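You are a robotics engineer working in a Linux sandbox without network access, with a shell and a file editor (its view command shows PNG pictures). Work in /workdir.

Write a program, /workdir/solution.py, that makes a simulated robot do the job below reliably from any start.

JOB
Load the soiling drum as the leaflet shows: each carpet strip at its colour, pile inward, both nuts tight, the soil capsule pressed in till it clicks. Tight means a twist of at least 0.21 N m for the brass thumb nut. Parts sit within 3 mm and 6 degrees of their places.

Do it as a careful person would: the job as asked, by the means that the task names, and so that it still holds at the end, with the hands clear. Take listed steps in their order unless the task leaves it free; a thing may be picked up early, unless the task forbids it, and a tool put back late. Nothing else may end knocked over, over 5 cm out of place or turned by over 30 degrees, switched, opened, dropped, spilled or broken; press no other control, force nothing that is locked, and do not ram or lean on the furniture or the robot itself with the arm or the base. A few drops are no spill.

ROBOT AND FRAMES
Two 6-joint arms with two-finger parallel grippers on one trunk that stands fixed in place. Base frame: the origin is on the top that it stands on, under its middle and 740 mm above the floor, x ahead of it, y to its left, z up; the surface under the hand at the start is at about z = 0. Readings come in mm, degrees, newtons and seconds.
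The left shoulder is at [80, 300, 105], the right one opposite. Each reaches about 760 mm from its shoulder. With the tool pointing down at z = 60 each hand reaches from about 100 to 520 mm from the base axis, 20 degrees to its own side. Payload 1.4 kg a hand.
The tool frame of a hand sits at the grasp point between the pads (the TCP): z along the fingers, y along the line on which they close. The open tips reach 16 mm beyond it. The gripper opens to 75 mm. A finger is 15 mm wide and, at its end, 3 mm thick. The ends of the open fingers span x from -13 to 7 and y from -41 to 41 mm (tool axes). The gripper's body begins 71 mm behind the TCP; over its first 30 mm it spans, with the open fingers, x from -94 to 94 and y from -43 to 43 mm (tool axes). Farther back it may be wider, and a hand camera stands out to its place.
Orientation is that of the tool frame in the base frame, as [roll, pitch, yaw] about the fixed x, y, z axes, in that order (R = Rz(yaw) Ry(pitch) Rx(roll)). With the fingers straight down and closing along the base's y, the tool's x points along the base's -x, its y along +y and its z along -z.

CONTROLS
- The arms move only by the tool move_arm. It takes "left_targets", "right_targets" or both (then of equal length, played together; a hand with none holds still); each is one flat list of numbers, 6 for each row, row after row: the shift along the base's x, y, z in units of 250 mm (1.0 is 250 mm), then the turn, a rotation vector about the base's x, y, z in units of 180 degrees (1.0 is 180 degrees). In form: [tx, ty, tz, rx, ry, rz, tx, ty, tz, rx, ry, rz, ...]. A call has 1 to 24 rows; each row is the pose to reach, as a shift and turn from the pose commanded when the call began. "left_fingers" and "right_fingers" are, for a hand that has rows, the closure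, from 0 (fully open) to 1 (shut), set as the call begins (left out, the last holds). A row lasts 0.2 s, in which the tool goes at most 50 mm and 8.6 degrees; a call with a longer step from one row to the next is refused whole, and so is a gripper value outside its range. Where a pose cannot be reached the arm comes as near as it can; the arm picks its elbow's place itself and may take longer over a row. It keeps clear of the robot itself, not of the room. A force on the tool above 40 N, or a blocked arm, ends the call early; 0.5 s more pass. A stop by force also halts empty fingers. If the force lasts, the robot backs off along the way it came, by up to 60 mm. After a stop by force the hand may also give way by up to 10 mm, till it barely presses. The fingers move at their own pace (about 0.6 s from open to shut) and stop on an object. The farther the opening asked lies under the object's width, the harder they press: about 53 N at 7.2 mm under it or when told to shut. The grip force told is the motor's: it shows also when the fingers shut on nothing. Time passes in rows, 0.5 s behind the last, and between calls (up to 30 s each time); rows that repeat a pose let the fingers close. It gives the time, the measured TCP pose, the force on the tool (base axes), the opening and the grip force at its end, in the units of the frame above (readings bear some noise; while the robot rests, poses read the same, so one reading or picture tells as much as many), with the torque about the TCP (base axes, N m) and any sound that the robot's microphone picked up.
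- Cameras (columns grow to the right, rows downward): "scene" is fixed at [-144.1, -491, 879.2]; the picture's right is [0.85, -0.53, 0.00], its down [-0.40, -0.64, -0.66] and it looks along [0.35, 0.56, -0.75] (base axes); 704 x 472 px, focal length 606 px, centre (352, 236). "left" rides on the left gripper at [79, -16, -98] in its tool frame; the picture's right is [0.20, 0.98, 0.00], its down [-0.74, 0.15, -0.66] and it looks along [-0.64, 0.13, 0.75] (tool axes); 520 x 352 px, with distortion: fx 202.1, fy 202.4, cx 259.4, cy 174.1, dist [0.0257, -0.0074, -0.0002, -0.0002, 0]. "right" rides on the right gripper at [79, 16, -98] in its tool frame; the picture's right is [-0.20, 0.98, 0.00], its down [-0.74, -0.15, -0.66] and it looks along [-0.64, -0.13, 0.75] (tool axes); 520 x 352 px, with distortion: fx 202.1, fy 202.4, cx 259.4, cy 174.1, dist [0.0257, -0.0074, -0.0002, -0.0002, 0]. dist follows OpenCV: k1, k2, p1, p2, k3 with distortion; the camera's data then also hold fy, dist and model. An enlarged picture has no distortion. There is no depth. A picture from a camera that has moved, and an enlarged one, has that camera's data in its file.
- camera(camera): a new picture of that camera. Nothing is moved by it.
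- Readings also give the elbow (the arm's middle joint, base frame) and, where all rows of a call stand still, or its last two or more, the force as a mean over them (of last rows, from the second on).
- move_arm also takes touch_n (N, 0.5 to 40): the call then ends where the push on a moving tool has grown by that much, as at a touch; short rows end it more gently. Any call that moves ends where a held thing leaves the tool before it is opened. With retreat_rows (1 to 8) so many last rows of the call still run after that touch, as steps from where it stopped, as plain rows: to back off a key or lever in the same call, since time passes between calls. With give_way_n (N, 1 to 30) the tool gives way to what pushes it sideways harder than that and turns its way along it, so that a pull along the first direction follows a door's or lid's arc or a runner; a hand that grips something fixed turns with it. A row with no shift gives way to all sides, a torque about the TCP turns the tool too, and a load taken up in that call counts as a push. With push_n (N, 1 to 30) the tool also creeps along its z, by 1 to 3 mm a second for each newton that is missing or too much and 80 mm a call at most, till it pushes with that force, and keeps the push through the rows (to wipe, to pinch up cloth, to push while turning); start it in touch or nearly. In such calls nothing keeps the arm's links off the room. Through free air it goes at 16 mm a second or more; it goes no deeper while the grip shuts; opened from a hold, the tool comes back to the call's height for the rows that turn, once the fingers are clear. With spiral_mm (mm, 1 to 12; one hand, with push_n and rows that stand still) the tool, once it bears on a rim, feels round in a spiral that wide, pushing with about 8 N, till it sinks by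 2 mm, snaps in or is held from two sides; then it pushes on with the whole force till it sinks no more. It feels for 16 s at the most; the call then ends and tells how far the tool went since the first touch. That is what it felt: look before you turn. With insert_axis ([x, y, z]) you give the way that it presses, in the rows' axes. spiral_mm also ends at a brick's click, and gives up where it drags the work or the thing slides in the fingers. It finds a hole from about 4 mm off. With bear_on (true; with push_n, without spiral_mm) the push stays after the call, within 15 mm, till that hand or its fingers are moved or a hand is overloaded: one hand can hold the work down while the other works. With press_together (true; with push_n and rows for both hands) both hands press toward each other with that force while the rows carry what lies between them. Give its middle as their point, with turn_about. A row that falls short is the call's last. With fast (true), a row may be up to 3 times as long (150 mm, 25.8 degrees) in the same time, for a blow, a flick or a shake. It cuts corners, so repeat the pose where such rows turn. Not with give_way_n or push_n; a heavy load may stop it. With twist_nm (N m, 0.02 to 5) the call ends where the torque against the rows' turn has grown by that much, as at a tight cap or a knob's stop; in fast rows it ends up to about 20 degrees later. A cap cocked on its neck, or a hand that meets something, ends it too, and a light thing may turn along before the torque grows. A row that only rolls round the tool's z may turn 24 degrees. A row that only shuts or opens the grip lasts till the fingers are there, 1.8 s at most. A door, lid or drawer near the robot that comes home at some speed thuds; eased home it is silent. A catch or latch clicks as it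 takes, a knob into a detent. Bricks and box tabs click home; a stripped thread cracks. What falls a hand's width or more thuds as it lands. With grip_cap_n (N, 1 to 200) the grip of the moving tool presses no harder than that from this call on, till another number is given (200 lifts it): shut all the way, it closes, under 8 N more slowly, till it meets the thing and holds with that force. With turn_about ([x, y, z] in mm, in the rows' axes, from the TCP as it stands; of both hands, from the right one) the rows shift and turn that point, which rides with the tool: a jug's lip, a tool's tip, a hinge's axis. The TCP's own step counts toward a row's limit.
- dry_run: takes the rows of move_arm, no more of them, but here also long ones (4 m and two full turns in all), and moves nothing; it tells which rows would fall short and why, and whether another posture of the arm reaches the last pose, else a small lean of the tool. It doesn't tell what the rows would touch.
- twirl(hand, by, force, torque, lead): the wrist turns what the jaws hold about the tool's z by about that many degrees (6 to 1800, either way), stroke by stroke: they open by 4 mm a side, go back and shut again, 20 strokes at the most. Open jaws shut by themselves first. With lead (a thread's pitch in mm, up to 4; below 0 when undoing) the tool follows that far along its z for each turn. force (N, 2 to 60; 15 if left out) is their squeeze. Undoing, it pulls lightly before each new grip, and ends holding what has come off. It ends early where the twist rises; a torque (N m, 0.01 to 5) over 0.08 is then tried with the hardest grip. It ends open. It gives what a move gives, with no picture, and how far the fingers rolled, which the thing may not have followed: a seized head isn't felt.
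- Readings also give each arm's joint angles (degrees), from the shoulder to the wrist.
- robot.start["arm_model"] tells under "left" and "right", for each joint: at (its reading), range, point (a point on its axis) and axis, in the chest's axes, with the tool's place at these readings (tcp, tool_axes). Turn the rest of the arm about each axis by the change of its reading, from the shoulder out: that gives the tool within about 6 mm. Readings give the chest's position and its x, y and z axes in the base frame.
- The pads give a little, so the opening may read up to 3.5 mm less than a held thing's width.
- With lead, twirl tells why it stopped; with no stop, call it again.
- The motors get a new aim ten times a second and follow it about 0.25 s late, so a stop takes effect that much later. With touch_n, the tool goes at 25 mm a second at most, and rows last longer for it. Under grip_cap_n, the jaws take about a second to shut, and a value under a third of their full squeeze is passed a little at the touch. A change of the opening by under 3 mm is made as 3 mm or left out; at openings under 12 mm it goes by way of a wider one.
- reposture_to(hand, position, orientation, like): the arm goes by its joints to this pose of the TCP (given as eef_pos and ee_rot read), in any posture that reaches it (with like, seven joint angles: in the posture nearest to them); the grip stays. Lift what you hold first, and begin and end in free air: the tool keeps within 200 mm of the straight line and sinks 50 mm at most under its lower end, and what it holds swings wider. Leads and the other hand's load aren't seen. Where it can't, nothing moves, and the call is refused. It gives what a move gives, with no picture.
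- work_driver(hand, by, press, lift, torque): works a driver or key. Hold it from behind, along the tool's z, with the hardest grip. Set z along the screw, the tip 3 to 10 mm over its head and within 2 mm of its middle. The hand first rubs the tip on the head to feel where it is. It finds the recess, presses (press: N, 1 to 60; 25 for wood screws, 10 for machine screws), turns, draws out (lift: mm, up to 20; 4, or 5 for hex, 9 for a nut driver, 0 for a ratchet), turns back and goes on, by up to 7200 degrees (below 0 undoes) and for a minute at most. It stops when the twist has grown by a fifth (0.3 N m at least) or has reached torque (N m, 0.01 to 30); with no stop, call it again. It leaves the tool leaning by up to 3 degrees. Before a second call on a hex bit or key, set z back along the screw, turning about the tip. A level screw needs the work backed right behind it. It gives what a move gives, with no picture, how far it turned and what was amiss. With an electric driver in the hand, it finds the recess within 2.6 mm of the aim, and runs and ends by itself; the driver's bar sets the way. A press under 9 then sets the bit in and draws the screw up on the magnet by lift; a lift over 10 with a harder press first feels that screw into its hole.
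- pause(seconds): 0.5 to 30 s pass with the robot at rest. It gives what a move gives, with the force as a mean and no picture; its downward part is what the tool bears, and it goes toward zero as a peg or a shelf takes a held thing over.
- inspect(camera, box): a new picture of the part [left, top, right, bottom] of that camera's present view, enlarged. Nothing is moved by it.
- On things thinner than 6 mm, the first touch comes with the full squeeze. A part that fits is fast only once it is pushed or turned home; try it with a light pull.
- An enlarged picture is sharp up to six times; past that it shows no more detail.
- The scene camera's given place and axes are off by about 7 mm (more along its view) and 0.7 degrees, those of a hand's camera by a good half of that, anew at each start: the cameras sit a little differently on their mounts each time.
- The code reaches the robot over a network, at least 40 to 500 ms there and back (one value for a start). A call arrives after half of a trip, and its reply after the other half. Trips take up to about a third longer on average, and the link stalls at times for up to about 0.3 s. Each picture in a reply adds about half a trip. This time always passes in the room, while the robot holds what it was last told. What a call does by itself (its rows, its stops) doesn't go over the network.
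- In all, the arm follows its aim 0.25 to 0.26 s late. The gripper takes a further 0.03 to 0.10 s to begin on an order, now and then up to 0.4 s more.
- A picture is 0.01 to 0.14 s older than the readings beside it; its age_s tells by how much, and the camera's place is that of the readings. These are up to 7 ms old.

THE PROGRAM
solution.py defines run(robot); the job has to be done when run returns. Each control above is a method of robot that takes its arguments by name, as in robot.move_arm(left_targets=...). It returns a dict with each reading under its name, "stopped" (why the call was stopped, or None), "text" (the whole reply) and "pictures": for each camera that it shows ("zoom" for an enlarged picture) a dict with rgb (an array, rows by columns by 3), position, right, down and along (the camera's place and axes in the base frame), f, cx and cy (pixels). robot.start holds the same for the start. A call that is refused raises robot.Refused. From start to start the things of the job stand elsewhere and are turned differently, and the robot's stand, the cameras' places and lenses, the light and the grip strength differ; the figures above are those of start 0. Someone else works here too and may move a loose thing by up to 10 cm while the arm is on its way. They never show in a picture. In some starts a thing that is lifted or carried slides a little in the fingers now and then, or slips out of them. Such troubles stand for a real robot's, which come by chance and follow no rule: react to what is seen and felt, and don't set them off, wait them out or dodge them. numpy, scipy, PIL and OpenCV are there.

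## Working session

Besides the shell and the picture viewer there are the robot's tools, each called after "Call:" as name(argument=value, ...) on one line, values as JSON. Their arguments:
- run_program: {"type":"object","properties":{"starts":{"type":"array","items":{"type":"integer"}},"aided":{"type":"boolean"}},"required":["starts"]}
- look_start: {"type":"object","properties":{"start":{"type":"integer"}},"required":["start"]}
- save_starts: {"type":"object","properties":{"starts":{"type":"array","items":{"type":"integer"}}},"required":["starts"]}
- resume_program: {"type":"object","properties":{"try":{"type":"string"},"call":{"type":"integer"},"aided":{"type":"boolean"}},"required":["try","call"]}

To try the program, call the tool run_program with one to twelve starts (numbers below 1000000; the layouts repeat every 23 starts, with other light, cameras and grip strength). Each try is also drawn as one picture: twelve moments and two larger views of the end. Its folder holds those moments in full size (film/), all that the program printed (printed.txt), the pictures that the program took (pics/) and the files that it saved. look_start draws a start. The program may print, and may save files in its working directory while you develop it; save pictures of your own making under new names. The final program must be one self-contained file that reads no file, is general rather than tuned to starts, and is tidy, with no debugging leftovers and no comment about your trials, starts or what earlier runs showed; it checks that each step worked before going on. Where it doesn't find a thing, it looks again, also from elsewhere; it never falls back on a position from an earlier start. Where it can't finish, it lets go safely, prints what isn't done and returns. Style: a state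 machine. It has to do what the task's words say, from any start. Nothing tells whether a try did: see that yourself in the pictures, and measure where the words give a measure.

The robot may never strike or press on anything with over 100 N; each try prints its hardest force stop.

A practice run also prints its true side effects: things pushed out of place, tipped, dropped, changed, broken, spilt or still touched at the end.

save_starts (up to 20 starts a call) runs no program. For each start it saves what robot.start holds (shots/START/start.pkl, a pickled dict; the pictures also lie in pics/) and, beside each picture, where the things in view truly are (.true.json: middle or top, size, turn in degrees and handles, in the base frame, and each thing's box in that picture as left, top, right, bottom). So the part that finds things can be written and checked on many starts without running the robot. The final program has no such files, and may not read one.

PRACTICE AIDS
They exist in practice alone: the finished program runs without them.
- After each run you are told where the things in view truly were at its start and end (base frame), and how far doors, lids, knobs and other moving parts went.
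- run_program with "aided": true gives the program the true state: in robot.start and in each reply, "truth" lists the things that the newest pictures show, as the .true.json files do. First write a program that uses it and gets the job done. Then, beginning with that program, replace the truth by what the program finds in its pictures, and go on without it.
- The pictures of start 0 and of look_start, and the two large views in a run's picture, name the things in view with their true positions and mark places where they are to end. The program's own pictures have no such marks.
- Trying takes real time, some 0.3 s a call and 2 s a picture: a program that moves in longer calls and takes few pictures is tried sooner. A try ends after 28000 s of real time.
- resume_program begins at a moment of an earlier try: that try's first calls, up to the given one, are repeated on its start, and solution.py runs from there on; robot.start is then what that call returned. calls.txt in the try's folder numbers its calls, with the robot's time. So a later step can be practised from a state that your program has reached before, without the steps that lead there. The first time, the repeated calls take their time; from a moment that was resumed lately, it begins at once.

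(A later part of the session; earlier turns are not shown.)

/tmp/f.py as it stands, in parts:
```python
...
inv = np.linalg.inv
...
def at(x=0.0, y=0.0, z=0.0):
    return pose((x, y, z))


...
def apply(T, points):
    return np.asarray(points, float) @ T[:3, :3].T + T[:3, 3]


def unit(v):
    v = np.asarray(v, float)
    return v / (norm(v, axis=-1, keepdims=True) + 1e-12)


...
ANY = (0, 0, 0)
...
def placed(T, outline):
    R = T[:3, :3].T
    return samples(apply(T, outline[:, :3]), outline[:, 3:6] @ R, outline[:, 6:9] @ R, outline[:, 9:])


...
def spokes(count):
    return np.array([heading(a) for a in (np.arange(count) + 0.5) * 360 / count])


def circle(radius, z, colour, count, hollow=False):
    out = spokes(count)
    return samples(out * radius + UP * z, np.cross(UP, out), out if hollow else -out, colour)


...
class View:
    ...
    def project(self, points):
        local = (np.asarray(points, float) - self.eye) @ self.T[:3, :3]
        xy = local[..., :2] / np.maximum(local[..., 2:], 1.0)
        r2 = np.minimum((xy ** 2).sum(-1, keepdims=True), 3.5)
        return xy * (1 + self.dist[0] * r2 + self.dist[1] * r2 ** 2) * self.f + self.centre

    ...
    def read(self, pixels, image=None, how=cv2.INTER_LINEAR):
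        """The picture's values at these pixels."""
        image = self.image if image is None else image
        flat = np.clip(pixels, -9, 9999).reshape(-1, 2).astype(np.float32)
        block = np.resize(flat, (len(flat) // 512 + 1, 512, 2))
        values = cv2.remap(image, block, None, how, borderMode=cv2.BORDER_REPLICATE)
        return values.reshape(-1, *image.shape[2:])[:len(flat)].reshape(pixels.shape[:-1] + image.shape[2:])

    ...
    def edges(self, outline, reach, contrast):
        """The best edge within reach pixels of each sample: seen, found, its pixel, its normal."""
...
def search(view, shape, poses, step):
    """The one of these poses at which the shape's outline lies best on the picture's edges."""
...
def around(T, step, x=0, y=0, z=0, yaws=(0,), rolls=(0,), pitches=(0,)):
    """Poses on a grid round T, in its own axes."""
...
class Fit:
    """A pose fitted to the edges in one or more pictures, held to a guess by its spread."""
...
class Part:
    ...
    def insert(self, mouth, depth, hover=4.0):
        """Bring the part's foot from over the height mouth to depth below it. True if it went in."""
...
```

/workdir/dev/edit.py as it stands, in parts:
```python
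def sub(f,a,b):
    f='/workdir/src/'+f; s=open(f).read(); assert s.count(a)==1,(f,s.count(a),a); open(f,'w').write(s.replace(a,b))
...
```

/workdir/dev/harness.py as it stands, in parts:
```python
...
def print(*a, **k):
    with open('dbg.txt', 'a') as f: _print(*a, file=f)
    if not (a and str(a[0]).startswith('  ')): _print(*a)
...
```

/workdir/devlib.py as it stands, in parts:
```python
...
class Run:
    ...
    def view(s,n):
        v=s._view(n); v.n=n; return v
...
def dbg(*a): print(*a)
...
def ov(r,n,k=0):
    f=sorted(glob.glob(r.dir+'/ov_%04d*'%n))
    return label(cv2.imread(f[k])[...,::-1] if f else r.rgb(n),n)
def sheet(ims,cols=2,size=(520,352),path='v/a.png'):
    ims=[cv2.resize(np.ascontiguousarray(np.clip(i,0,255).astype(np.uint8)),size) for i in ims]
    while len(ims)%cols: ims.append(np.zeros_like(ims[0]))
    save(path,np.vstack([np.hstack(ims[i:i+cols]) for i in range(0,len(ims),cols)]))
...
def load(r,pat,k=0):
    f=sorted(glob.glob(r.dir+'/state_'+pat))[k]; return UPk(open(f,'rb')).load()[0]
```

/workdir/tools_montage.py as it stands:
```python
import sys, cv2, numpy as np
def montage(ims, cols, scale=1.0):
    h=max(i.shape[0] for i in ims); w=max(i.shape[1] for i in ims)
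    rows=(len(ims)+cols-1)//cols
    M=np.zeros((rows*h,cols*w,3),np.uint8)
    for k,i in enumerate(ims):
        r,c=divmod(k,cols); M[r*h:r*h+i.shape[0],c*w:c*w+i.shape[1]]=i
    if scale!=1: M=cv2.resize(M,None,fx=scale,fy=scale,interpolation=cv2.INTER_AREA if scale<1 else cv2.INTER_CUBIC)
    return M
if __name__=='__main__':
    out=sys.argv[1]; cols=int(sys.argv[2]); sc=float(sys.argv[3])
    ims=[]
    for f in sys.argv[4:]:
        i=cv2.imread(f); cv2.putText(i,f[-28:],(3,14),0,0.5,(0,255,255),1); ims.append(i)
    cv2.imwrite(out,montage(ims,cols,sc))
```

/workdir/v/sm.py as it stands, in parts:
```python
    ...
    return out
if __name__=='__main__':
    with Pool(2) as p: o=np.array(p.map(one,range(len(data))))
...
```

Call:
run_program(starts=[718,741,764,704,727,750,708,731,707,730], aided=true)

```text
start 718: the program ran to its end; ended at 432 s after 379 calls; force stops 0; side effects: none; picture: runs/067_start718/film.png
truly, at the start (base frame, mm): cream carpet strip middle [312.0, 285.0, 48.0], turned -90.0 degrees; red carpet strip middle [312.0, 375.0, 48.0], turned -90.0 degrees; cream carpet strip middle [358.0, 285.0, 48.0], turned -90.0 degrees; red carpet strip middle [358.0, 375.0, 48.0], turned -90.0 degrees; cream carpet strip middle [404.0, 285.0, 48.0], turned -90.0 degrees; red carpet strip middle [404.0, 375.0, 48.0], turned -90.0 degrees; studded tumbler middle [167.0, -215.0, 19.0], turned -61.0 degrees; orange seal ring middle [316.0, 555.0, 8.0], turned -93.0 degrees; clear drum lid middle [365.0, -140.0, 17.0], turned -90.0 degrees; brass thumb nut middle [94.0, 19.0, 10.0], turned -66.0 degrees; brass thumb nut middle [234.0, -78.0, 10.0], turned -106.0 degrees; notebook middle [575.0, -370.0, 7.0],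 turned -86.0 degrees; soiling drum middle [295.0, 110.0, 61.0], turned -90.0 degrees; leaflet middle [586.0, 57.0, 133.0], turned -90.0 degrees
truly, at the end (base frame, mm): cream carpet strip middle [312.0, 285.0, 48.0], turned -90.0 degrees; red carpet strip middle [312.0, 375.0, 48.0], turned -90.0 degrees; cream carpet strip middle [358.0, 285.0, 48.0], turned -90.0 degrees; red carpet strip middle [358.0, 375.0, 48.0], turned -90.0 degrees; cream carpet strip middle [404.0, 285.0, 48.0], turned -90.0 degrees; red carpet strip middle [404.0, 375.0, 48.0], turned -90.0 degrees; studded tumbler middle [167.0, -215.0, 19.0], turned -61.0 degrees; orange seal ring middle [316.0, 555.0, 8.0], turned -93.0 degrees; clear drum lid middle [365.0, -140.0, 17.0], turned -90.0 degrees; brass thumb nut middle [102.0, -40.0, 10.0], turned -72.0 degrees; brass thumb nut middle [234.0, -78.0, 10.0], turned -106.0 degrees; soil capsule middle [240.0, 440.0, 34.0], turned -90.0 degrees; soiling drum middle [295.0, 110.0, 61.0], turned -90.0 degrees; notebook middle [575.0, -370.0, 7.0], turned -86.0 degrees
thumb nut 1, draw_out: it is no longer where it was
thumb nut 1, find: it is not found
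thumb nut 1, find: it is not found
thumb nut 1, find: it is not found
thumb nut 1, find: it is not found
thumb nut 1, find: it is not found
thumb nut 1, find: it is not found
DONE recover 7
real 589 s cpu 24 s calls 379 robot 431 s

start 741: the program ran to its end; ended at 197 s after 135 calls; force stops 0; side effects: none; picture: runs/067_start741/film.png
truly, at the start (base frame, mm): cream carpet strip middle [312.0, 285.0, 48.0], turned -90.0 degrees; red carpet strip middle [312.0, 375.0, 48.0], turned -90.0 degrees; cream carpet strip middle [358.0, 285.0, 48.0], turned -90.0 degrees; red carpet strip middle [358.0, 375.0, 48.0], turned -90.0 degrees; cream carpet strip middle [404.0, 285.0, 48.0], turned -90.0 degrees; red carpet strip middle [404.0, 375.0, 48.0], turned -90.0 degrees; studded tumbler middle [167.0, -215.0, 19.0], turned -61.0 degrees; orange seal ring middle [316.0, 555.0, 8.0], turned -93.0 degrees; clear drum lid middle [365.0, -140.0, 17.0], turned -90.0 degrees; brass thumb nut middle [94.0, 19.0, 10.0], turned -66.0 degrees; brass thumb nut middle [234.0, -78.0, 10.0], turned -106.0 degrees; soil capsule middle [240.0, 440.0, 34.0], turned -90.0 degrees; notebook middle [575.0, -370.0, 7.0], turned -86.0 degrees; soiling drum middle [295.0, 110.0, 61.0], turned -90.0 degrees; leaflet middle [586.0, 57.0, 133.0], turned -90.0 degrees
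truly, at the end (base frame, mm): cream carpet strip middle [404.0, 285.0, 48.0], turned -90.0 degrees; red carpet strip middle [404.0, 375.0, 48.0], turned -90.0 degrees; studded tumbler middle [167.0, -215.0, 19.0], turned -61.0 degrees; orange seal ring middle [316.0, 555.0, 8.0], turned -93.0 degrees; clear drum lid middle [365.0, -140.0, 17.0], turned -90.0 degrees; brass thumb nut middle [172.0, -62.0, 12.0], turned 99.0 degrees; brass thumb nut middle [234.0, -78.0, 10.0], turned -106.0 degrees; soil capsule middle [240.0, 440.0, 34.0], turned -90.0 degrees; soiling drum middle [295.0, 110.0, 61.0], turned -90.0 degrees; notebook middle [575.0, -370.0, 7.0], turned -86.0 degrees; leaflet middle [586.0, 57.0, 133.0], turned -90.0 degrees
DONE place 1
Traceback (most recent call last):
  File "solution.py", line 2572, in run
    main(job)
    ~~~~^^^^^
  File "solution.py", line 2588, in main
    if job.part.in_hand(): job.part.put_back()
                           ~~~~~~~~~~~~~~~~~^^
  File "solution.py", line 1295, in put_back
    arm.lower(self.picked_at)
    ~~~~~~~~~^^^^^^^^^^^^^^^^
  File "solution.py", line 927, in lower
    if self.glide(target, stride, touch_n=touch) or (attempt and before - self.tool[2, 3] < 2):
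       ~~~~~~~~~~^^^^^^^^^^^^^^^^^^^^^^^^^^^^^^^
  File "solution.py", line 907, in glide
    return self.follow(joints[1:], **options)
           ~~~~~~~~~~~^^^^^^^^^^^^^^^^^^^^^^^
  File "solution.py", line 873, in follow
    if self.send([gap(origin, T) for T in [*part, part[-1]]], **options)["stopped"]:
       ~~~~~~~~~^^^^^^^^^^^^^^^^^^^^^^^^^^^^^^^^^^^^^^^^^^^^^^^^^^^^^^^^
  File "solution.py", line 859, in send
    raise Trouble("it slipped out of the hand")
<run_path>.Trouble: it slipped out of the hand

real 278 s cpu 20 s calls 135 robot 197 s

start 764: the program ran to its end; ended at 205 s after 127 calls; force stops 0; side effects: none; picture: runs/067_start764/film.png
truly, at the start (base frame, mm): cream carpet strip middle [312.0, 285.0, 48.0], turned -90.0 degrees; red carpet strip middle [312.0, 375.0, 48.0], turned -90.0 degrees; cream carpet strip middle [358.0, 285.0, 48.0], turned -90.0 degrees; red carpet strip middle [358.0, 375.0, 48.0], turned -90.0 degrees; cream carpet strip middle [404.0, 285.0, 48.0], turned -90.0 degrees; red carpet strip middle [404.0, 375.0, 48.0], turned -90.0 degrees; orange seal ring middle [316.0, 555.0, 8.0], turned -93.0 degrees; clear drum lid middle [365.0, -140.0, 17.0], turned -90.0 degrees; brass thumb nut middle [94.0, 19.0, 10.0], turned -66.0 degrees; brass thumb nut middle [234.0, -78.0, 10.0], turned -106.0 degrees; soil capsule middle [240.0, 440.0, 34.0], turned -90.0 degrees; notebook middle [575.0, -370.0, 7.0], turned -86.0 degrees; soiling drum middle [295.0, 110.0, 61.0], turned -90.0 degrees; leaflet middle [586.0, 57.0, 133.0], turned -90.0 degrees
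truly, at the end (base frame, mm): cream carpet strip middle [312.0, 285.0, 48.0], turned -90.0 degrees; red carpet strip middle [312.0, 375.0, 48.0], turned -90.0 degrees; cream carpet strip middle [358.0, 285.0, 48.0], turned -90.0 degrees; red carpet strip middle [358.0, 375.0, 48.0], turned -90.0 degrees; studded tumbler middle [167.0, -215.0, 19.0], turned -61.0 degrees; orange seal ring middle [316.0, 555.0, 8.0], turned -93.0 degrees; clear drum lid middle [365.0, -140.0, 17.0], turned -90.0 degrees; brass thumb nut middle [168.0, -55.0, 10.0], turned 81.0 degrees; brass thumb nut middle [234.0, -78.0, 10.0], turned -106.0 degrees; soil capsule middle [240.0, 440.0, 34.0], turned -90.0 degrees; soiling drum middle [295.0, 110.0, 61.0], turned -90.0 degrees; notebook middle [575.0, -370.0, 7.0], turned -86.0 degrees; leaflet middle [586.0, 57.0, 133.0], turned -90.0 degrees
DONE place 1
real 269 s cpu 18 s calls 127 robot 204 s

start 704: the program ran to its end; ended at 118 s after 72 calls; force stops 0; side effects: none; picture: runs/067_start704/film.png
truly, at the start (base frame, mm): cream carpet strip middle [312.0, 285.0, 48.0], turned -90.0 degrees; red carpet strip middle [312.0, 375.0, 48.0], turned -90.0 degrees; cream carpet strip middle [358.0, 285.0, 48.0], turned -90.0 degrees; red carpet strip middle [358.0, 375.0, 48.0], turned -90.0 degrees; cream carpet strip middle [404.0, 285.0, 48.0], turned -90.0 degrees; red carpet strip middle [404.0, 375.0, 48.0], turned -90.0 degrees; studded tumbler middle [163.0, -220.0, 19.0], turned -116.0 degrees; orange seal ring middle [362.0, 510.0, 8.0], turned -94.0 degrees; clear drum lid middle [376.0, -156.0, 17.0], turned -90.0 degrees; brass thumb nut middle [89.0, 2.0, 10.0], turned -67.0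 degrees; brass thumb nut middle [228.0, -72.0, 10.0], turned -125.0 degrees; soil capsule middle [240.0, 440.0, 34.0], turned -90.0 degrees; leaflet middle [592.0, 180.0, 133.0], turned -90.0 degrees; notebook middle [575.0, -370.0, 7.0], turned -86.0 degrees; soiling drum middle [295.0, 110.0, 61.0], turned -90.0 degrees
truly, at the end (base frame, mm): cream carpet strip middle [312.0, 285.0, 48.0], turned -90.0 degrees; red carpet strip middle [312.0, 375.0, 48.0], turned -90.0 degrees; cream carpet strip middle [358.0, 285.0, 48.0], turned -90.0 degrees; red carpet strip middle [358.0, 375.0, 48.0], turned -90.0 degrees; cream carpet strip middle [404.0, 285.0, 48.0], turned -90.0 degrees; red carpet strip middle [404.0, 375.0, 48.0], turned -90.0 degrees; studded tumbler middle [163.0, -220.0, 19.0], turned -116.0 degrees; orange seal ring middle [362.0, 510.0, 8.0], turned -94.0 degrees; clear drum lid middle [376.0, -156.0, 17.0], turned -90.0 degrees; brass thumb nut middle [88.0, 4.0, 10.0], turned -61.0 degrees; brass thumb nut middle [228.0, -72.0, 10.0], turned -125.0 degrees; soil capsule middle [240.0, 440.0, 34.0], turned -90.0 degrees; soiling drum middle [295.0, 110.0, 61.0], turned -90.0 degrees; notebook middle [575.0, -370.0, 7.0], turned -86.0 degrees
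DONE place 0
real 165 s cpu 14 s calls 72 robot 118 s

start 727: the program ran to its end; ended at 112 s after 73 calls; force stops 0; side effects: none; picture: runs/067_start727/film.png
truly, at the start (base frame, mm): cream carpet strip middle [312.0, 285.0, 48.0], turned -90.0 degrees; red carpet strip middle [312.0, 375.0, 48.0], turned -90.0 degrees; cream carpet strip middle [358.0, 285.0, 48.0], turned -90.0 degrees; red carpet strip middle [358.0, 375.0, 48.0], turned -90.0 degrees; cream carpet strip middle [404.0, 285.0, 48.0], turned -90.0 degrees; red carpet strip middle [404.0, 375.0, 48.0], turned -90.0 degrees; studded tumbler middle [163.0, -220.0, 19.0], turned -116.0 degrees; orange seal ring middle [362.0, 510.0, 8.0], turned -94.0 degrees; clear drum lid middle [376.0, -156.0, 17.0], turned -90.0 degrees; brass thumb nut middle [89.0, 2.0, 10.0], turned -67.0 degrees; brass thumb nut middle [228.0, -72.0, 10.0], turned -125.0 degrees; soil capsule middle [240.0, 440.0, 34.0], turned -90.0 degrees; leaflet middle [592.0, 180.0, 133.0], turned -90.0 degrees; notebook middle [575.0, -370.0, 7.0], turned -86.0 degrees; soiling drum middle [295.0, 110.0, 61.0], turned -90.0 degrees
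truly, at the end (base frame, mm): cream carpet strip middle [312.0, 285.0, 48.0], turned -90.0 degrees; red carpet strip middle [312.0, 375.0, 48.0], turned -90.0 degrees; cream carpet strip middle [358.0, 285.0, 48.0], turned -90.0 degrees; red carpet strip middle [358.0, 375.0, 48.0], turned -90.0 degrees; cream carpet strip middle [404.0, 285.0, 48.0], turned -90.0 degrees; red carpet strip middle [404.0, 375.0, 48.0], turned -90.0 degrees; studded tumbler middle [163.0, -220.0, 19.0], turned -116.0 degrees; orange seal ring middle [362.0, 510.0, 8.0], turned -94.0 degrees; clear drum lid middle [376.0, -156.0, 17.0], turned -90.0 degrees; brass thumb nut middle [89.0, 3.0, 10.0], turned -59.0 degrees; brass thumb nut middle [228.0, -72.0, 10.0], turned -125.0 degrees; soil capsule middle [240.0, 440.0, 34.0], turned -90.0 degrees; soiling drum middle [295.0, 110.0, 61.0], turned -90.0 degrees; notebook middle [575.0, -370.0, 7.0], turned -86.0 degrees
DONE place 0
real 161 s cpu 15 s calls 73 robot 112 s

start 750: the program ran to its end; ended at 144 s after 102 calls; force stops 0; side effects: none; picture: runs/067_start750/film.png
truly, at the start (base frame, mm): cream carpet strip middle [312.0, 285.0, 48.0], turned -90.0 degrees; red carpet strip middle [312.0, 375.0, 48.0], turned -90.0 degrees; cream carpet strip middle [358.0, 285.0, 48.0], turned -90.0 degrees; red carpet strip middle [358.0, 375.0, 48.0], turned -90.0 degrees; cream carpet strip middle [404.0, 285.0, 48.0], turned -90.0 degrees; red carpet strip middle [404.0, 375.0, 48.0], turned -90.0 degrees; studded tumbler middle [163.0, -220.0, 19.0], turned -116.0 degrees; orange seal ring middle [362.0, 510.0, 8.0], turned -94.0 degrees; clear drum lid middle [376.0, -156.0, 17.0],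 turned -90.0 degrees; brass thumb nut middle [89.0, 2.0, 10.0], turned -67.0 degrees; brass thumb nut middle [228.0, -72.0, 10.0], turned -125.0 degrees; soil capsule middle [240.0, 440.0, 34.0], turned -90.0 degrees; leaflet middle [592.0, 180.0, 133.0], turned -90.0 degrees; notebook middle [575.0, -370.0, 7.0], turned -86.0 degrees; soiling drum middle [295.0, 110.0, 61.0], turned -90.0 degrees
truly, at the end (base frame, mm): cream carpet strip middle [312.0, 285.0, 48.0], turned -90.0 degrees; red carpet strip middle [312.0, 375.0, 48.0], turned -90.0 degrees; cream carpet strip middle [358.0, 285.0, 48.0], turned -90.0 degrees; red carpet strip middle [358.0, 375.0, 48.0], turned -90.0 degrees; cream carpet strip middle [404.0, 285.0, 48.0], turned -90.0 degrees; red carpet strip middle [404.0, 375.0, 48.0], turned -90.0 degrees; studded tumbler middle [163.0, -220.0, 19.0], turned -116.0 degrees; orange seal ring middle [362.0, 510.0, 8.0], turned -94.0 degrees; clear drum lid middle [376.0, -156.0, 17.0], turned -90.0 degrees; brass thumb nut middle [85.0, 10.0, 10.0], turned -61.0 degrees; brass thumb nut middle [228.0, -72.0, 10.0], turned -125.0 degrees; soil capsule middle [240.0, 440.0, 34.0], turned -90.0 degrees; soiling drum middle [295.0, 110.0, 61.0], turned -90.0 degrees; notebook middle [575.0, -370.0, 7.0], turned -86.0 degrees
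DONE place 0
real 211 s cpu 18 s calls 102 robot 144 s

start 708: the program ran to its end; ended at 112 s after 74 calls; force stops 0; side effects: none; picture: runs/067_start708/film.png
truly, at the start (base frame, mm): cream carpet strip middle [312.0, 285.0, 48.0], turned -90.0 degrees; red carpet strip middle [312.0, 375.0, 48.0], turned -90.0 degrees; cream carpet strip middle [358.0, 285.0, 48.0], turned -90.0 degrees; red carpet strip middle [358.0, 375.0, 48.0], turned -90.0 degrees; cream carpet strip middle [404.0, 285.0, 48.0], turned -90.0 degrees; red carpet strip middle [404.0, 375.0, 48.0], turned -90.0 degrees; studded tumbler middle [112.0, -163.0, 19.0], turned -83.0 degrees; orange seal ring middle [380.0, 523.0, 8.0], turned -96.0 degrees; clear drum lid middle [374.0, -133.0, 17.0], turned -89.0 degrees; brass thumb nut middle [93.0, 34.0, 10.0], turned -75.0 degrees; brass thumb nut middle [203.0, -28.0, 10.0], turned -123.0 degrees; soil capsule middle [240.0, 440.0, 34.0], turned -90.0 degrees; notebook middle [575.0, -370.0, 7.0], turned -86.0 degrees; soiling drum middle [295.0, 110.0, 61.0], turned -90.0 degrees; leaflet middle [588.0, 110.0, 133.0], turned -90.0 degrees
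truly, at the end (base frame, mm): cream carpet strip middle [312.0, 285.0, 48.0], turned -90.0 degrees; red carpet strip middle [312.0, 375.0, 48.0], turned -90.0 degrees; cream carpet strip middle [358.0, 285.0, 48.0], turned -90.0 degrees; red carpet strip middle [358.0, 375.0, 48.0], turned -90.0 degrees; cream carpet strip middle [404.0, 285.0, 48.0], turned -90.0 degrees; red carpet strip middle [404.0, 375.0, 48.0], turned -90.0 degrees; studded tumbler middle [112.0, -163.0, 19.0], turned -83.0 degrees; orange seal ring middle [380.0, 523.0, 8.0], turned -96.0 degrees; clear drum lid middle [374.0, -133.0, 17.0], turned -89.0 degrees; brass thumb nut middle [92.0, 33.0, 10.0], turned -75.0 degrees; brass thumb nut middle [203.0, -28.0, 10.0], turned -123.0 degrees; soiling drum middle [295.0, 110.0, 61.0], turned -90.0 degrees; notebook middle [575.0, -370.0, 7.0], turned -86.0 degrees
DONE place 0
real 147 s cpu 12 s calls 74 robot 112 s

start 731: the program ran to its end; ended at 111 s after 87 calls; force stops 0; side effects: none; picture: runs/067_start731/film.png
truly, at the start (base frame, mm): cream carpet strip middle [312.0, 285.0, 48.0], turned -90.0 degrees; red carpet strip middle [312.0, 375.0, 48.0], turned -90.0 degrees; cream carpet strip middle [358.0, 285.0, 48.0], turned -90.0 degrees; red carpet strip middle [358.0, 375.0, 48.0], turned -90.0 degrees; cream carpet strip middle [404.0, 285.0, 48.0], turned -90.0 degrees; red carpet strip middle [404.0, 375.0, 48.0], turned -90.0 degrees; studded tumbler middle [112.0, -163.0, 19.0], turned -83.0 degrees; orange seal ring middle [380.0, 523.0, 8.0], turned -96.0 degrees; clear drum lid middle [374.0, -133.0, 17.0], turned -89.0 degrees; brass thumb nut middle [93.0, 34.0, 10.0],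 turned -75.0 degrees; brass thumb nut middle [203.0, -28.0, 10.0], turned -123.0 degrees; soil capsule middle [240.0, 440.0, 34.0], turned -90.0 degrees; notebook middle [575.0, -370.0, 7.0], turned -86.0 degrees; soiling drum middle [295.0, 110.0, 61.0], turned -90.0 degrees; leaflet middle [588.0, 110.0, 133.0], turned -90.0 degrees
truly, at the end (base frame, mm): cream carpet strip middle [312.0, 285.0, 48.0], turned -90.0 degrees; red carpet strip middle [312.0, 375.0, 48.0], turned -90.0 degrees; cream carpet strip middle [358.0, 285.0, 48.0], turned -90.0 degrees; red carpet strip middle [358.0, 375.0, 48.0], turned -90.0 degrees; cream carpet strip middle [404.0, 285.0, 48.0], turned -90.0 degrees; red carpet strip middle [404.0, 375.0, 48.0], turned -90.0 degrees; studded tumbler middle [112.0, -163.0, 19.0], turned -83.0 degrees; orange seal ring middle [380.0, 523.0, 8.0], turned -96.0 degrees; clear drum lid middle [374.0, -133.0, 17.0], turned -89.0 degrees; brass thumb nut middle [92.0, 33.0, 10.0], turned -75.0 degrees; brass thumb nut middle [203.0, -28.0, 10.0], turned -123.0 degrees; soiling drum middle [295.0, 110.0, 61.0], turned -90.0 degrees; notebook middle [575.0, -370.0, 7.0], turned -86.0 degrees
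DONE place 0
real 155 s cpu 14 s calls 87 robot 111 s

start 707: the program ran to its end; ended at 112 s after 72 calls; force stops 0; side effects: none; picture: runs/067_start707/film.png
truly, at the start (base frame, mm): cream carpet strip middle [312.0, 285.0, 48.0], turned -90.0 degrees; red carpet strip middle [312.0, 375.0, 48.0], turned -90.0 degrees; cream carpet strip middle [358.0, 285.0, 48.0], turned -90.0 degrees; red carpet strip middle [358.0, 375.0, 48.0], turned -90.0 degrees; cream carpet strip middle [404.0, 285.0, 48.0], turned -90.0 degrees; red carpet strip middle [404.0, 375.0, 48.0], turned -90.0 degrees; studded tumbler middle [186.0, -214.0, 19.0], turned -90.0 degrees; orange seal ring middle [473.0, 529.0, 8.0], turned -73.0 degrees; clear drum lid middle [365.0, -140.0, 17.0], turned -90.0 degrees; brass thumb nut middle [185.0, -68.0, 10.0], turned -109.0 degrees; brass thumb nut middle [87.0, -45.0, 10.0], turned -72.0 degrees; soil capsule middle [240.0, 440.0, 34.0], turned -90.0 degrees; notebook middle [575.0, -370.0, 7.0], turned -86.0 degrees; soiling drum middle [295.0, 110.0, 61.0], turned -90.0 degrees; leaflet middle [582.0, 146.0, 133.0], turned -90.0 degrees
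truly, at the end (base frame, mm): cream carpet strip middle [312.0, 285.0, 48.0], turned -90.0 degrees; red carpet strip middle [312.0, 375.0, 48.0], turned -90.0 degrees; cream carpet strip middle [358.0, 285.0, 48.0], turned -90.0 degrees; red carpet strip middle [358.0, 375.0, 48.0], turned -90.0 degrees; cream carpet strip middle [404.0, 285.0, 48.0], turned -90.0 degrees; red carpet strip middle [404.0, 375.0, 48.0], turned -90.0 degrees; studded tumbler middle [186.0, -214.0, 19.0], turned -90.0 degrees; orange seal ring middle [473.0, 529.0, 8.0], turned -73.0 degrees; clear drum lid middle [365.0, -140.0, 17.0], turned -90.0 degrees; brass thumb nut middle [185.0, -68.0, 10.0], turned -109.0 degrees; brass thumb nut middle [88.0, -44.0, 10.0], turned -71.0 degrees; soil capsule middle [240.0, 440.0, 34.0], turned -90.0 degrees; soiling drum middle [295.0, 110.0, 61.0], turned -90.0 degrees; notebook middle [575.0, -370.0, 7.0], turned -86.0 degrees
DONE place 0
real 164 s cpu 13 s calls 72 robot 112 s

start 730: the program ran to its end; ended at 126 s after 75 calls; force stops 0; side effects: none; picture: runs/067_start730/film.png
truly, at the start (base frame, mm): cream carpet strip middle [312.0, 285.0, 48.0], turned -90.0 degrees; red carpet strip middle [312.0, 375.0, 48.0], turned -90.0 degrees; cream carpet strip middle [358.0, 285.0, 48.0], turned -90.0 degrees; red carpet strip middle [358.0, 375.0, 48.0], turned -90.0 degrees; cream carpet strip middle [404.0, 285.0, 48.0], turned -90.0 degrees; red carpet strip middle [404.0, 375.0, 48.0], turned -90.0 degrees; studded tumbler middle [186.0, -214.0, 19.0], turned -90.0 degrees; orange seal ring middle [473.0, 529.0, 8.0], turned -73.0 degrees; clear drum lid middle [365.0, -140.0, 17.0],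 turned -90.0 degrees; brass thumb nut middle [185.0, -68.0, 10.0], turned -109.0 degrees; brass thumb nut middle [87.0, -45.0, 10.0], turned -72.0 degrees; soil capsule middle [240.0, 440.0, 34.0], turned -90.0 degrees; notebook middle [575.0, -370.0, 7.0], turned -86.0 degrees; soiling drum middle [295.0, 110.0, 61.0], turned -90.0 degrees; leaflet middle [582.0, 146.0, 133.0], turned -90.0 degrees
truly, at the end (base frame, mm): cream carpet strip middle [312.0, 285.0, 48.0], turned -90.0 degrees; red carpet strip middle [312.0, 375.0, 48.0], turned -90.0 degrees; cream carpet strip middle [358.0, 285.0, 48.0], turned -90.0 degrees; red carpet strip middle [358.0, 375.0, 48.0], turned -90.0 degrees; cream carpet strip middle [404.0, 285.0, 48.0], turned -90.0 degrees; red carpet strip middle [404.0, 375.0, 48.0], turned -90.0 degrees; studded tumbler middle [186.0, -214.0, 19.0], turned -90.0 degrees; orange seal ring middle [473.0, 529.0, 8.0], turned -73.0 degrees; clear drum lid middle [365.0, -140.0, 17.0], turned -90.0 degrees; brass thumb nut middle [185.0, -68.0, 10.0], turned -109.0 degrees; brass thumb nut middle [88.0, -44.0, 10.0], turned -63.0 degrees; soiling drum middle [295.0, 110.0, 61.0], turned -90.0 degrees; notebook middle [575.0, -370.0, 7.0], turned -86.0 degrees
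DONE place 0
real 172 s cpu 13 s calls 75 robot 126 s
```

```bash
cd /workdir && for d in runs/067_*; do echo "$d $(grep ' grasp \| take \|mast' $d/dbg.txt | head -4 | python3 -c "
import sys,re
print(re.sub(r' +',' ',re.sub(r'(\d+\.\d)\d+',r'\1',' | '.join(l.strip() for l in sys.stdin))))")" | cut -c1-330; done; grep "fit thumb\|==\|^thumb" runs/067_start718/dbg.txt | sed -n 3,12p | cut -c1-150; awk '/== find thumb/{p=1} p' runs/067_start750/dbg.txt | grep -v "every row\|would fall\|stops so far\|ways" | cut -c1-170 | head -24
```

```text
runs/067_start704 [44 81s] mast [-18.2 6.6] [-1.9 4.9 0.5 -0.0 0. 0. ] 68 0.9 | [54 85s] grasp left False [89.2 10.4 21.7] -172.8 24.0 0 0.8 | [65 105s] take thumb nut 1 25.2 [-0.6 0.3 -0.1 -0.0 0.0 -0.2]
runs/067_start707 [44 78s] mast [0.2 2.8] [-4. 0.5 0.6 -0.0 0.0 0. ] 66 0.8 | [53 82s] grasp left False [ 83.1 -44.7 22.4] 2.5 0.0 0 13.7 | [65 100s] take thumb nut 1 26.1 [-0.5 0.6 -1.4 0.2 0.0 -0.0]
runs/067_start708 [44 77s] mast [ 8.4 -19.5] [ 9.7 -34.4 -0.1 0.0 0.0 0. ] 39 0.5 | [46 79s] mast [ 8.4 -19.5] [ 8.1 -26.2 -0.0 -0.0 0.0 -0. ] 72 0.9 | [58 84s] grasp left False [99.5 13.6 22.6] -22.8 7.9 0 9.6 | [67 99s] take thumb nut 1 26.7 [ 0.0 0.2 -0.3 0.2 -0.0 -0.0]
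runs/067_start718 [44 79s] mast [ 6.1 -7.3] [ -1.7 -22.5 -4.2 0.0 -0.0 -0. ] 27 0.3 | [46 81s] mast [ 6.1 -7.3] [ -2.2 -22.3 -3.7 0.0 -0.0 0. ] 28 0.3 | [48 83s] mast [ 6.1 -7.3] [ 36.1 -19.3 0. 0. 0. 0. ] 0 0.0 | [50 84s] mast [ 6.1 -7.3] [-1.5 -9.9 -2.0 -0.0 0. -0. ] 10 1.0
runs/067_start727 [44 78s] mast [-18.8 7.7] [-2.0 3.7 -1.2 -0.0 -0.0 -0. ] 69 0.9 | [57 82s] grasp left False [90.1 10.0 21.6] -172.6 24.0 0 0.4 | [66 99s] take thumb nut 1 25.4 [ 0.3 -0.6 0.4 -0.1 0.0 -0.0]
runs/067_start730 [44 84s] mast [2.4 1.1] [-2.4 -7.5 -0.1 0.0 0. 0. ] 40 0.5 | [46 86s] mast [2.4 1.1] [-3.8 3.3 0.5 -0.0 0.0 -0. ] 61 0.8 | [56 91s] grasp left False [ 82.8 -43.5 22.5] 2.4 0.0 0 16.9 | [68 112s] take thumb nut 1 25.2 [-0.9 0.4 -1.0 0.0 0.0 -0.2]
runs/067_start731 [43 75s] mast [ 8.1 -18.9] [ 10.2 -34.8 -2.3 0.0 0.0 -0. ] 37 0.5 | [45 77s] mast [ 8.1 -18.9] [ 8.1 -25.6 -0.4 -0.0 0.0 -0. ] 74 0.9 | [68 81s] grasp left False [100.9 12.7 21.8] -22.7 0.0 0 3.1 | [80 99s] take thumb nut 1 26.8 [ 0.0 0.5 -1.2 0.0 0.2 0.0]
runs/067_start741 [44 84s] mast [ 4.8 -8.2] [ 0.1 -20.8 -0.6 -0.0 -0.0 0. ] 39 0.5 | [46 86s] mast [ 4.8 -8.2] [ 1.1 -18.2 -2.4 -0.0 0. -0. ] 36 0.4 | [48 88s] mast [ 4.8 -8.2] [ 35.2 -21.8 1.9 -0. 0. 0. ] 2 0.2 | [50 90s] mast [ 4.8 -8.2] [ -7.7 -11.4 0.0 -0. -0. -0. ] 9 1.0
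runs/067_start750 [44 82s] mast [-19.4 6.5] [ 0.8 -7.5 -4.5 0.0 -0.0 -0. ] 37 0.4 | [46 84s] mast [-19.4 6.5] [ 0.9 -5.0 -2.3 0.0 -0.0 -0. ] 34 0.4 | [48 86s] mast [-19.4 6.5] [10.5 -9.4 2. 0. 0. 0. ] 0 0.0 | [50 88s] mast [-19.4 6.5] [-3.0 2. -4. -0.0 -0.0 -0. ] 22 1.0
runs/067_start764 [44 85s] mast [ 5.5 -7.3] [ -0.7 -22.3 -4.2 0.0 -0.0 -0. ] 33 0.4 | [46 88s] mast [ 5.5 -7.3] [ -0.9 -19.7 -1.8 0.0 -0.0 0. ] 35 0.4 | [48 90s] mast [ 5.5 -7.3] [ 36.2 -15.0 -2.0 -0. 0. 0. ] 2 0.3 | [50 92s] mast [ 5.5 -7.3] [28.5 2.0 3.9 -0. -0. 0. ] 4 0.1
  [62 98s] == find thumb nut 1
  [66 104s] fit thumb nut 1 [93.2   9.21  0.23  0.1  -0.05 -0.  ] [0.91 3.59 0.23] 79 0.81
  [95 110s] == draw_out thumb nut 1
  [102 124s] fit thumb nut 1 [120.74  29.15   0.     0.    -0.    -0.  ] [27.54 19.94 -0.23] 9 0.09
thumb nut 1, draw_out: it is no longer where it was
  [102 124s] == recover thumb nut 1
  [104 126s] == find thumb nut 1
thumb nut 1, find: it is not found
  [149 178s] == recover thumb nut 1
  [151 180s] == find thumb nut 1
  [62 103s] == find thumb nut 1
  [66 109s] fit thumb nut 1 [87.44 10.45  0.55  0.07 -0.    0.  ] [1.69 2.43 0.55] 87 0.89
  [86 109s] grasp left False [89.62 10.75 22.14] -172.16443157813308 16.000000000000057 0 0.5353051772365234
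  [86 109s] == pick thumb nut 1
  [90 124s] fit thumb nut 1 [86.75  6.67  0.46 -0.05 -0.04 -0.  ] [-0.69 -3.78 -0.09] 81 0.83
  [92 125s] fit thumb nut 1 [87.15  6.6   1.8   0.1  -0.4   0.04] [ 0.4  -0.07  1.33] 83 0.85
  [95 130s] take thumb nut 1 25.6 [-1.91  6.81  0.03  1.07  0.62 -0.43]
DONE place 0
real 211 s cpu 18 s calls 102 robot 144 s
```

```bash
cd /workdir && rm -f v/a.png && grep -n "def mast_shape" -A16 src/30_things.py; grep -h "mast" runs/067_start750/dbg.txt runs/067_start718/dbg.txt | cut -c1-110; python3 - <<'E'
from devlib import *
ims=[]
for n,ks in (('067_start750',(44,46)),('067_start718',(44,46)),('067_start708',(44,46))):
    r=Run(n); ims+=[ov(r,k) for k in ks]
sheet(ims,2,(520,352))
E
```

```text
228:def mast_shape(eye):
229-    """The near rims of the round foot of the robot's mast."""
230-    near = spokes(72) @ unit(eye * (1, 1, 0))
231-    return np.vstack([circle(50, 0, ANY, 72)[near > 0.2], circle(50, 45, ANY, 72)[near > -0.3]])
232-
233-
234-# ---------------------------------------------------------------- finding things by colour
235-
236-HUES = {"red": (-22, 11), "orange": (8, 29), "yellow": (29, 68), "green": (85, 170)}
237-
238-
239-def colour_mask(view, name, saturation=0.42, value=45):
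240-    hsv = cv2.cvtColor(cv2.GaussianBlur(view.image, (0, 0), 0.8), cv2.COLOR_RGB2HSV)
241-    low, high = HUES[name]
242-    return ((hsv[..., 0] - low) % 360 < high - low) & (hsv[..., 1] > saturation) & (hsv[..., 2] > value)
243-
244-
  [44 82s] mast [-19.46   6.53] [ 0.89 -7.51 -4.57  0.01 -0.02 -0.  ] 37 0.49
  [46 84s] mast [-19.46   6.53] [ 0.91 -5.05 -2.32  0.03 -0.03 -0.  ] 34 0.46
  [48 86s] mast [-19.46   6.53] [10.54 -9.47  2.    0.    0.    0.  ] 0 0.0
  [50 88s] mast [-19.46   6.53] [-3.04  2.   -4.   -0.01 -0.05 -0.  ] 22 1.0
  [52 91s] mast [-19.46   6.53] [-49.46  -9.47  -4.     0.     0.     0.  ] 0 0.0
  [54 92s] mast [-19.46   6.53] [-49.46  -9.47  -4.     0.     0.     0.  ] 0 0.0
  [56 94s] mast [-19.46   6.53] [-49.46  -9.47  -4.     0.     0.     0.  ] 0 0.0
  [58 97s] mast [-19.46   6.53] [-49.46  -9.47  -4.     0.     0.     0.  ] 0 0.0
  [60 100s] mast [-19.46   6.53] [-49.46  -9.47  -4.     0.     0.     0.  ] 0 0.0
  [62 103s] mast [-19.46   6.53] [-49.46  -9.47  -4.     0.     0.     0.  ] 0 0.0
  [44 79s] mast [ 6.18 -7.38] [ -1.75 -22.56  -4.22   0.01  -0.03  -0.  ] 27 0.36
  [46 81s] mast [ 6.18 -7.38] [ -2.22 -22.32  -3.75   0.05  -0.01   0.  ] 28 0.38
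  [48 83s] mast [ 6.18 -7.38] [ 36.18 -19.38   0.     0.     0.     0.  ] 0 0.0
  [50 84s] mast [ 6.18 -7.38] [-1.59 -9.96 -2.01 -0.01  0.   -0.  ] 10 1.0
  [52 86s] mast [ 6.18 -7.38] [-23.82 -23.38  -4.     0.     0.     0.  ] 0 0.0
  [54 88s] mast [ 6.18 -7.38] [-23.82 -23.38  -4.     0.     0.     0.  ] 0 0.0
  [56 90s] mast [ 6.18 -7.38] [-23.82 -23.38  -4.     0.     0.     0.  ] 0 0.0
  [58 93s] mast [ 6.18 -7.38] [-23.82 -23.38  -4.     0.     0.     0.  ] 0 0.0
  [60 96s] mast [ 6.18 -7.38] [-23.82 -23.38  -4.     0.     0.     0.  ] 0 0.0
  [62 98s] mast [ 6.18 -7.38] [-23.82 -23.38  -4.     0.     0.     0.  ] 0 0.0
```

View /workdir/v/a.png

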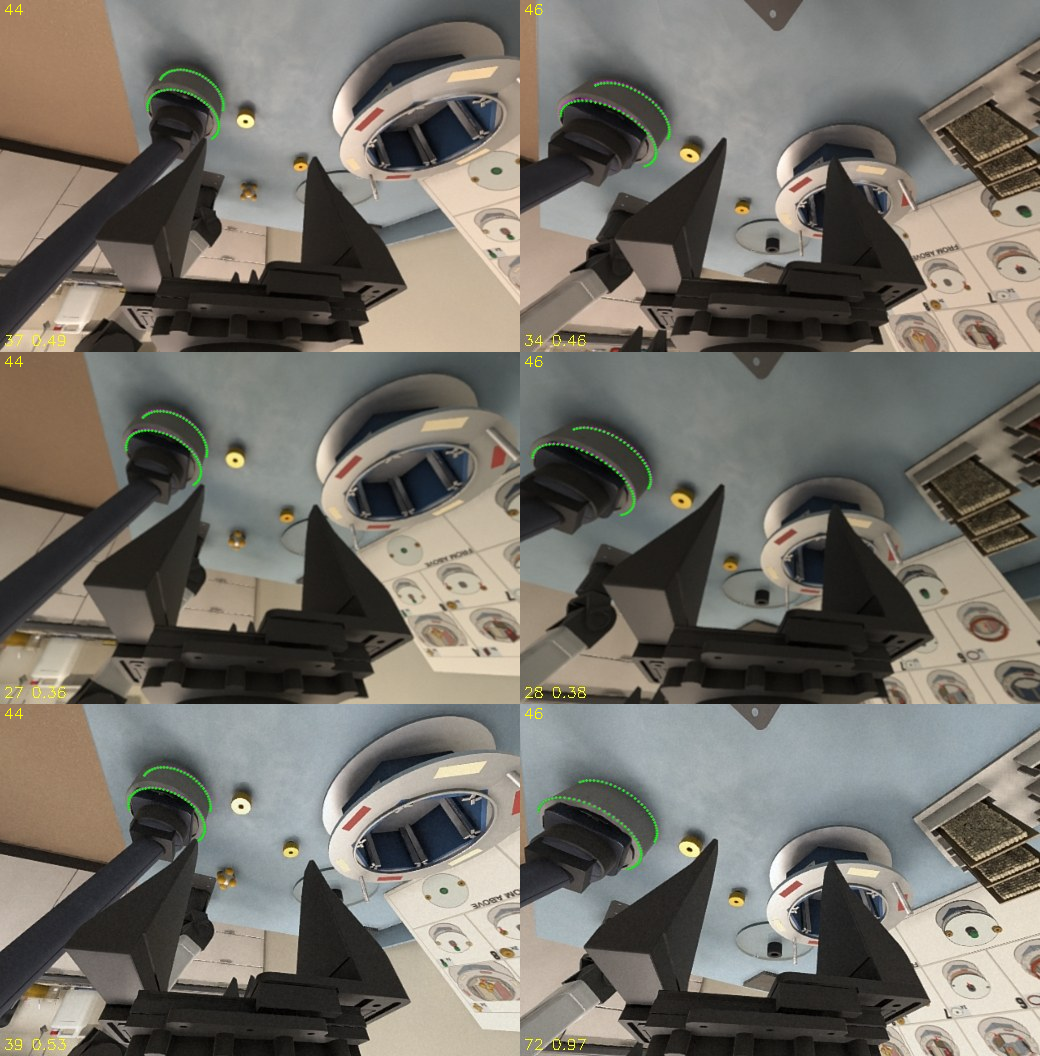

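```bash
cd /workdir && cat > dev/mastfit.py <<'E'
import sys; sys.path.insert(0,'.')
from devlib import *
import re
cases=[]
for f in sorted(glob.glob('runs/06[03567]_*/dbg.txt')):
    d=f.split('/')[1]
    try: r=Run(d)
    except Exception: continue
    rows=re.findall(r'\[(\d+) \d+s\] mast \[(.*?)\] \[(.*?)\] (\d+) (\S+)',open(f).read())[:2]
    job=load(r,'*find*',0); true=job.bench.drum[:2,3]-(295,110)
    for n,g,T,h,s in rows:
        cases.append((d,r.view(int(n)),np.array(g.split(),float),np.array(T.split(),float),float(s),true))
pickle.dump([(d,dict(r=None),) for d,*_ in cases],open('/dev/null','wb'))
def mk(p):
    def shape(eye):
        near=spokes(72)@unit(eye*(1,1,0))
        return np.vstack([circle(50,0,ANY,72)[near>0.2],circle(50,45,ANY,72)[near>-0.3],circle(p[0],p[1],ANY,72)[near>0]])
    return shape
if __name__=='__main__':
    good=[c for c in cases if c[4]>0.85]; print(len(cases),len(good))
    for R in (38,40,42,44,46):
        out=[]
        for Z in (42,45,48,51):
            sh=[]
            for c in good[:10]:
                v=c[1]; T=at(*c[3][:3]); eye=apply(inv(T),v.eye)
                near=spokes(72)@unit(eye*(1,1,0))
                ok,found,nrm=v.edges(placed(T,circle(R,Z,ANY,72)[near>0]),2.0,8)
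                px=v.project(apply(T,circle(R,Z,ANY,72)[near>0][:,:3]))
                e=np.abs(((px-found)*nrm).sum(1))[ok]
                sh.append((e<0.7).sum()/len(ok))
            out.append(np.mean(sh))
        print(R,np.round(out,2))
E
python3 dev/mastfit.py
```

```text
78 29Traceback (most recent call last):
  File "/workdir/dev/mastfit.py", line 28, in <module>
    ok,found,nrm=v.edges(placed(T,circle(R,Z,ANY,72)[near>0]),2.0,8)
    ^^^^^^^^^^^^
ValueError: too many values to unpack (expected 3)
```

```bash
cd /workdir && grep -n "def edges" -A22 src/20_vision.py | tail -24; python3 - <<'E'
import re
s=open('dev/mastfit.py').read()
s=s.replace("ok,found,nrm=v.edges(placed(T,circle(R,Z,ANY,72)[near>0]),2.0,8)","ok,found,nrm=v.edges(placed(T,circle(R,Z,ANY,72)[near>0]),2.0,8)[:3]")
open('dev/mastfit.py','w').write(s)
E
python3 dev/mastfit.py
```

```text
126:    def edges(self, outline, reach, contrast):
127-        """The best edge within reach pixels of each sample: seen, found, its pixel, its normal."""
128-        pixels, normal = self.normals(outline)
129-        steps = span(reach + 1.5, 0.5)
130-        across = pixels[:, None] + normal[:, None] * steps[None, :, None]
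131-        along = (normal[:, ::-1] * (1, -1))[:, None]
132-        profile = np.mean([self.read(across + along * k, how=cv2.INTER_CUBIC) for k in (-1.5, -0.5, 0.5, 1.5)], 0)
133-        rise = strength(profile[:, 4:] - profile[:, :-4], outline[:, None, 9:])
134-        steps = steps[2:-2]
135-        peak = (rise[:, 1:-1] >= rise[:, :-2]) & (rise[:, 1:-1] >= rise[:, 2:]) & (rise[:, 1:-1] > contrast)
136-        merit = np.where(peak, np.sqrt(np.abs(rise[:, 1:-1])) / (1 + (steps[1:-1] / reach) ** 2), 0)
137-        best = merit.argmax(1) + 1
138-        before, top, after = (rise[np.arange(len(best)), best + k] for k in (-1, 0, 1))
139-        offset = steps[best] + 0.25 * (before - after) / np.minimum(before - 2 * top + after, -1e-6)
140-        seen = self.inside(pixels) & (profile.min((1, 2)) < GLARE)
141-        return seen, seen & peak.any(1), pixels + normal * offset[:, None], normal
142-
143-
144-def strength(change, colour):
145-    return np.where(colour.any(-1), (change * colour).sum(-1), norm(change, axis=-1) * 0.6)
146-
147-
148-def search(view, shape, poses, step):
78 29Traceback (most recent call last):
  File "/workdir/dev/mastfit.py", line 30, in <module>
    e=np.abs(((px-found)*nrm).sum(1))[ok]
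               ~~^~~~~~
ValueError: operands could not be broadcast together with shapes (36,2) (36,) 
```

```bash
cd /workdir && sed -i 's/ok,found,nrm=v.edges(placed(T,circle(R,Z,ANY,72)\[near>0\]),2.0,8)\[:3\]/_,ok,found,nrm=v.edges(placed(T,circle(R,Z,ANY,72)[near>0]),2.0,12)/; s/for R in (38,40,42,44,46)/for R in (36,38,40,42,44,46)/' dev/mastfit.py && python3 dev/mastfit.py
```

```text
78 29
36 [0.14 0.28 0.3  0.21]
38 [0.36 0.14 0.19 0.19]
40 [0.36 0.26 0.2  0.2 ]
42 [0.23 0.53 0.19 0.29]
44 [0.23 0.31 0.76 0.28]
46 [0.12 0.07 0.14 0.37]
```

```bash
cd /workdir && cat > dev/mastfit2.py <<'E'
import sys; sys.path.insert(0,'.'); sys.path.insert(0,'dev')
from mastfit import *
def run(shape,c):
    d,v,g,T,s,true=c; guess=at(*g)
    start=search(v,shape,around(guess,2,30,16,4),2)
    f=Fit([(v,shape)],start,(10,10,2,0.3,0.3,0.1),(4,2.5,1.5),contrast=4)
    return np.r_[f.T[:2,3]-true,f.share,f.hits]
for name,shape in (('old',mast_shape),('44/48',mk((44,48))),('43/46.5',mk((43,46.5)))):
    R=np.array([run(shape,c) for c in cases]); ok=(R[:,2]>0.55)&(R[:,3]>30)
    print(name,'ok',ok.sum(),'of',len(R),'mean',R[ok,:2].mean(0),'sd',R[ok,:2].std(0),'max',np.abs(R[ok,:2]).max(0),'share pct',np.percentile(R[:,2],[0,10,50,90]))
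    if name!='old': print('   rejected',[(c[0][4:],np.round(r,1).tolist()) for c,r in zip(cases,R) if not(r[2]>0.55 and r[3]>30)][:12])
E
python3 dev/mastfit2.py
```

```text
old ok 37 of 78 mean [-1.67 -1.11] sd [4.37 9.93] max [ 9.05 30.36] share pct [0.32 0.41 0.54 0.98]
44/48 ok 78 of 78 mean [-1.62 -0.94] sd [4.28 9.2 ] max [ 9.63 28.57] share pct [0.73 0.8  0.87 0.94]
   rejected []
43/46.5 ok 78 of 78 mean [-1.25 -0.03] sd [4.24 9.26] max [ 9.69 28.31] share pct [0.71 0.77 0.85 0.9 ]
   rejected []
```

```bash
cd /workdir && python3 - <<'E'
import sys; sys.path.insert(0,'dev')
from edit import *
sub('30_things.py','''    """The near rims of the round foot of the robot's mast."""
    near = spokes(72) @ unit(eye * (1, 1, 0))
    return np.vstack([circle(50, 0, ANY, 72)[near > 0.2], circle(50, 45, ANY, 72)[near > -0.3]])
''','''    """The near rims of the round foot of the robot's mast, and that of the dark collar on it."""
    near = spokes(72) @ unit(eye * (1, 1, 0))
    rims = [(50, 0, 0.2), (50, 45, -0.3), (44, 48, 0.0)]
    return np.vstack([circle(radius, z, ANY, 72)[near > least] for radius, z, least in rims])
''')
E
cat > dev/mastfit3.py <<'E'
import sys; sys.path.insert(0,'.'); sys.path.insert(0,'dev')
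from mastfit import *
def run(c):
    d,v,g,T,s,true=c
    f=Fit([(v,mast_shape)],search(v,mast_shape,around(at(*g),2,30,16,4),2),(10,10,2,0.3,0.3,0.1),(4,2.5,1.5),contrast=4)
    return f.T[:2,3]
R=[run(c) for c in cases]
print('vs good old',np.abs([r-c[3][:2] for r,c in zip(R,cases) if c[4]>0.85]).max(0))
print('view 1 vs 2',np.abs([R[i]-R[i+1] for i in range(len(R)-1) if cases[i][0]==cases[i+1][0]]).max(0))
E
python3 dev/mastfit3.py; cp -r src src_068 && python3 build.py final && cp solution.py final_068.py && python3 dev/lint.py solution.py; awk 'length>120' solution.py; grep -n "dbg\|snap(\|truth\|open(" solution.py; diff final_064.py final_068.py
```

```text
vs good old [1.34 3.92]
view 1 vs 2 [2.96 3.33]
unused local spots 1411 {'view'}
2450 lines
557c557
<     """The near rims of the round foot of the robot's mast."""
---
>     """The near rims of the round foot of the robot's mast, and that of the dark collar on it."""
559c559,560
<     return np.vstack([circle(50, 0, ANY, 72)[near > 0.2], circle(50, 45, ANY, 72)[near > -0.3]])
---
>     rims = [(50, 0, 0.2), (50, 45, -0.3), (44, 48, 0.0)]
>     return np.vstack([circle(radius, z, ANY, 72)[near > least] for radius, z, least in rims])
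1068c1069
<     def clearance(self, arm, T, opening):
---
>     def clearance(self, arm, T, opening, slack=0):
1073c1074
<         posts = [(self.drum[:3, 3], FLANGE_R + 2, 135), (arm.foot, 60, 170), (self.other(arm).foot, 85, 400)]
---
>         posts = [(self.drum[:3, 3], FLANGE_R + 2, 135), (arm.foot, 60 - slack, 170), (self.other(arm).foot, 85, 400)]
1406a1408
>         self.slack = 0
1455c1457,1458
<         self.picked_at = None
---
>         """Where one hand's view shows no way to grip the part, the other hand has a look."""
>         self.picked_at, trouble = None, "it is not found"
1464,1465c1467,1471
<                     return self.choose_grasp()
<         raise Trouble("it is not found")
---
>                     if self.choose_grasp():
>                         return
>                     trouble = "it cannot be gripped where it lies"
>                     break
>         raise Trouble(trouble)
1471c1477
<             clearance = min(12.0, self.bench.clearance(arm, T, self.opening))
---
>             clearance = min(12.0, self.bench.clearance(arm, T, self.opening, self.slack))
1479a1486
>         """True if there is one. If not, the arm's own foot, which is known only roughly, gets a narrower berth."""
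1483d1489
<         self.tried = [] if best is None else self.tried + [best]
1485c1491,1493
<             raise Trouble("it cannot be gripped where it lies")
---
>             self.tried, self.slack = [], min(self.slack + 6, 18)
>             return False
>         self.tried.append(best)
1486a1495
>         return True
1726c1735
<         return self.seen is not None and norm(gap(floor, self.seen)[:2]) < 2.3
---
>         return self.seen is not None and norm(gap(floor, self.seen)[:2]) < 2.1
```

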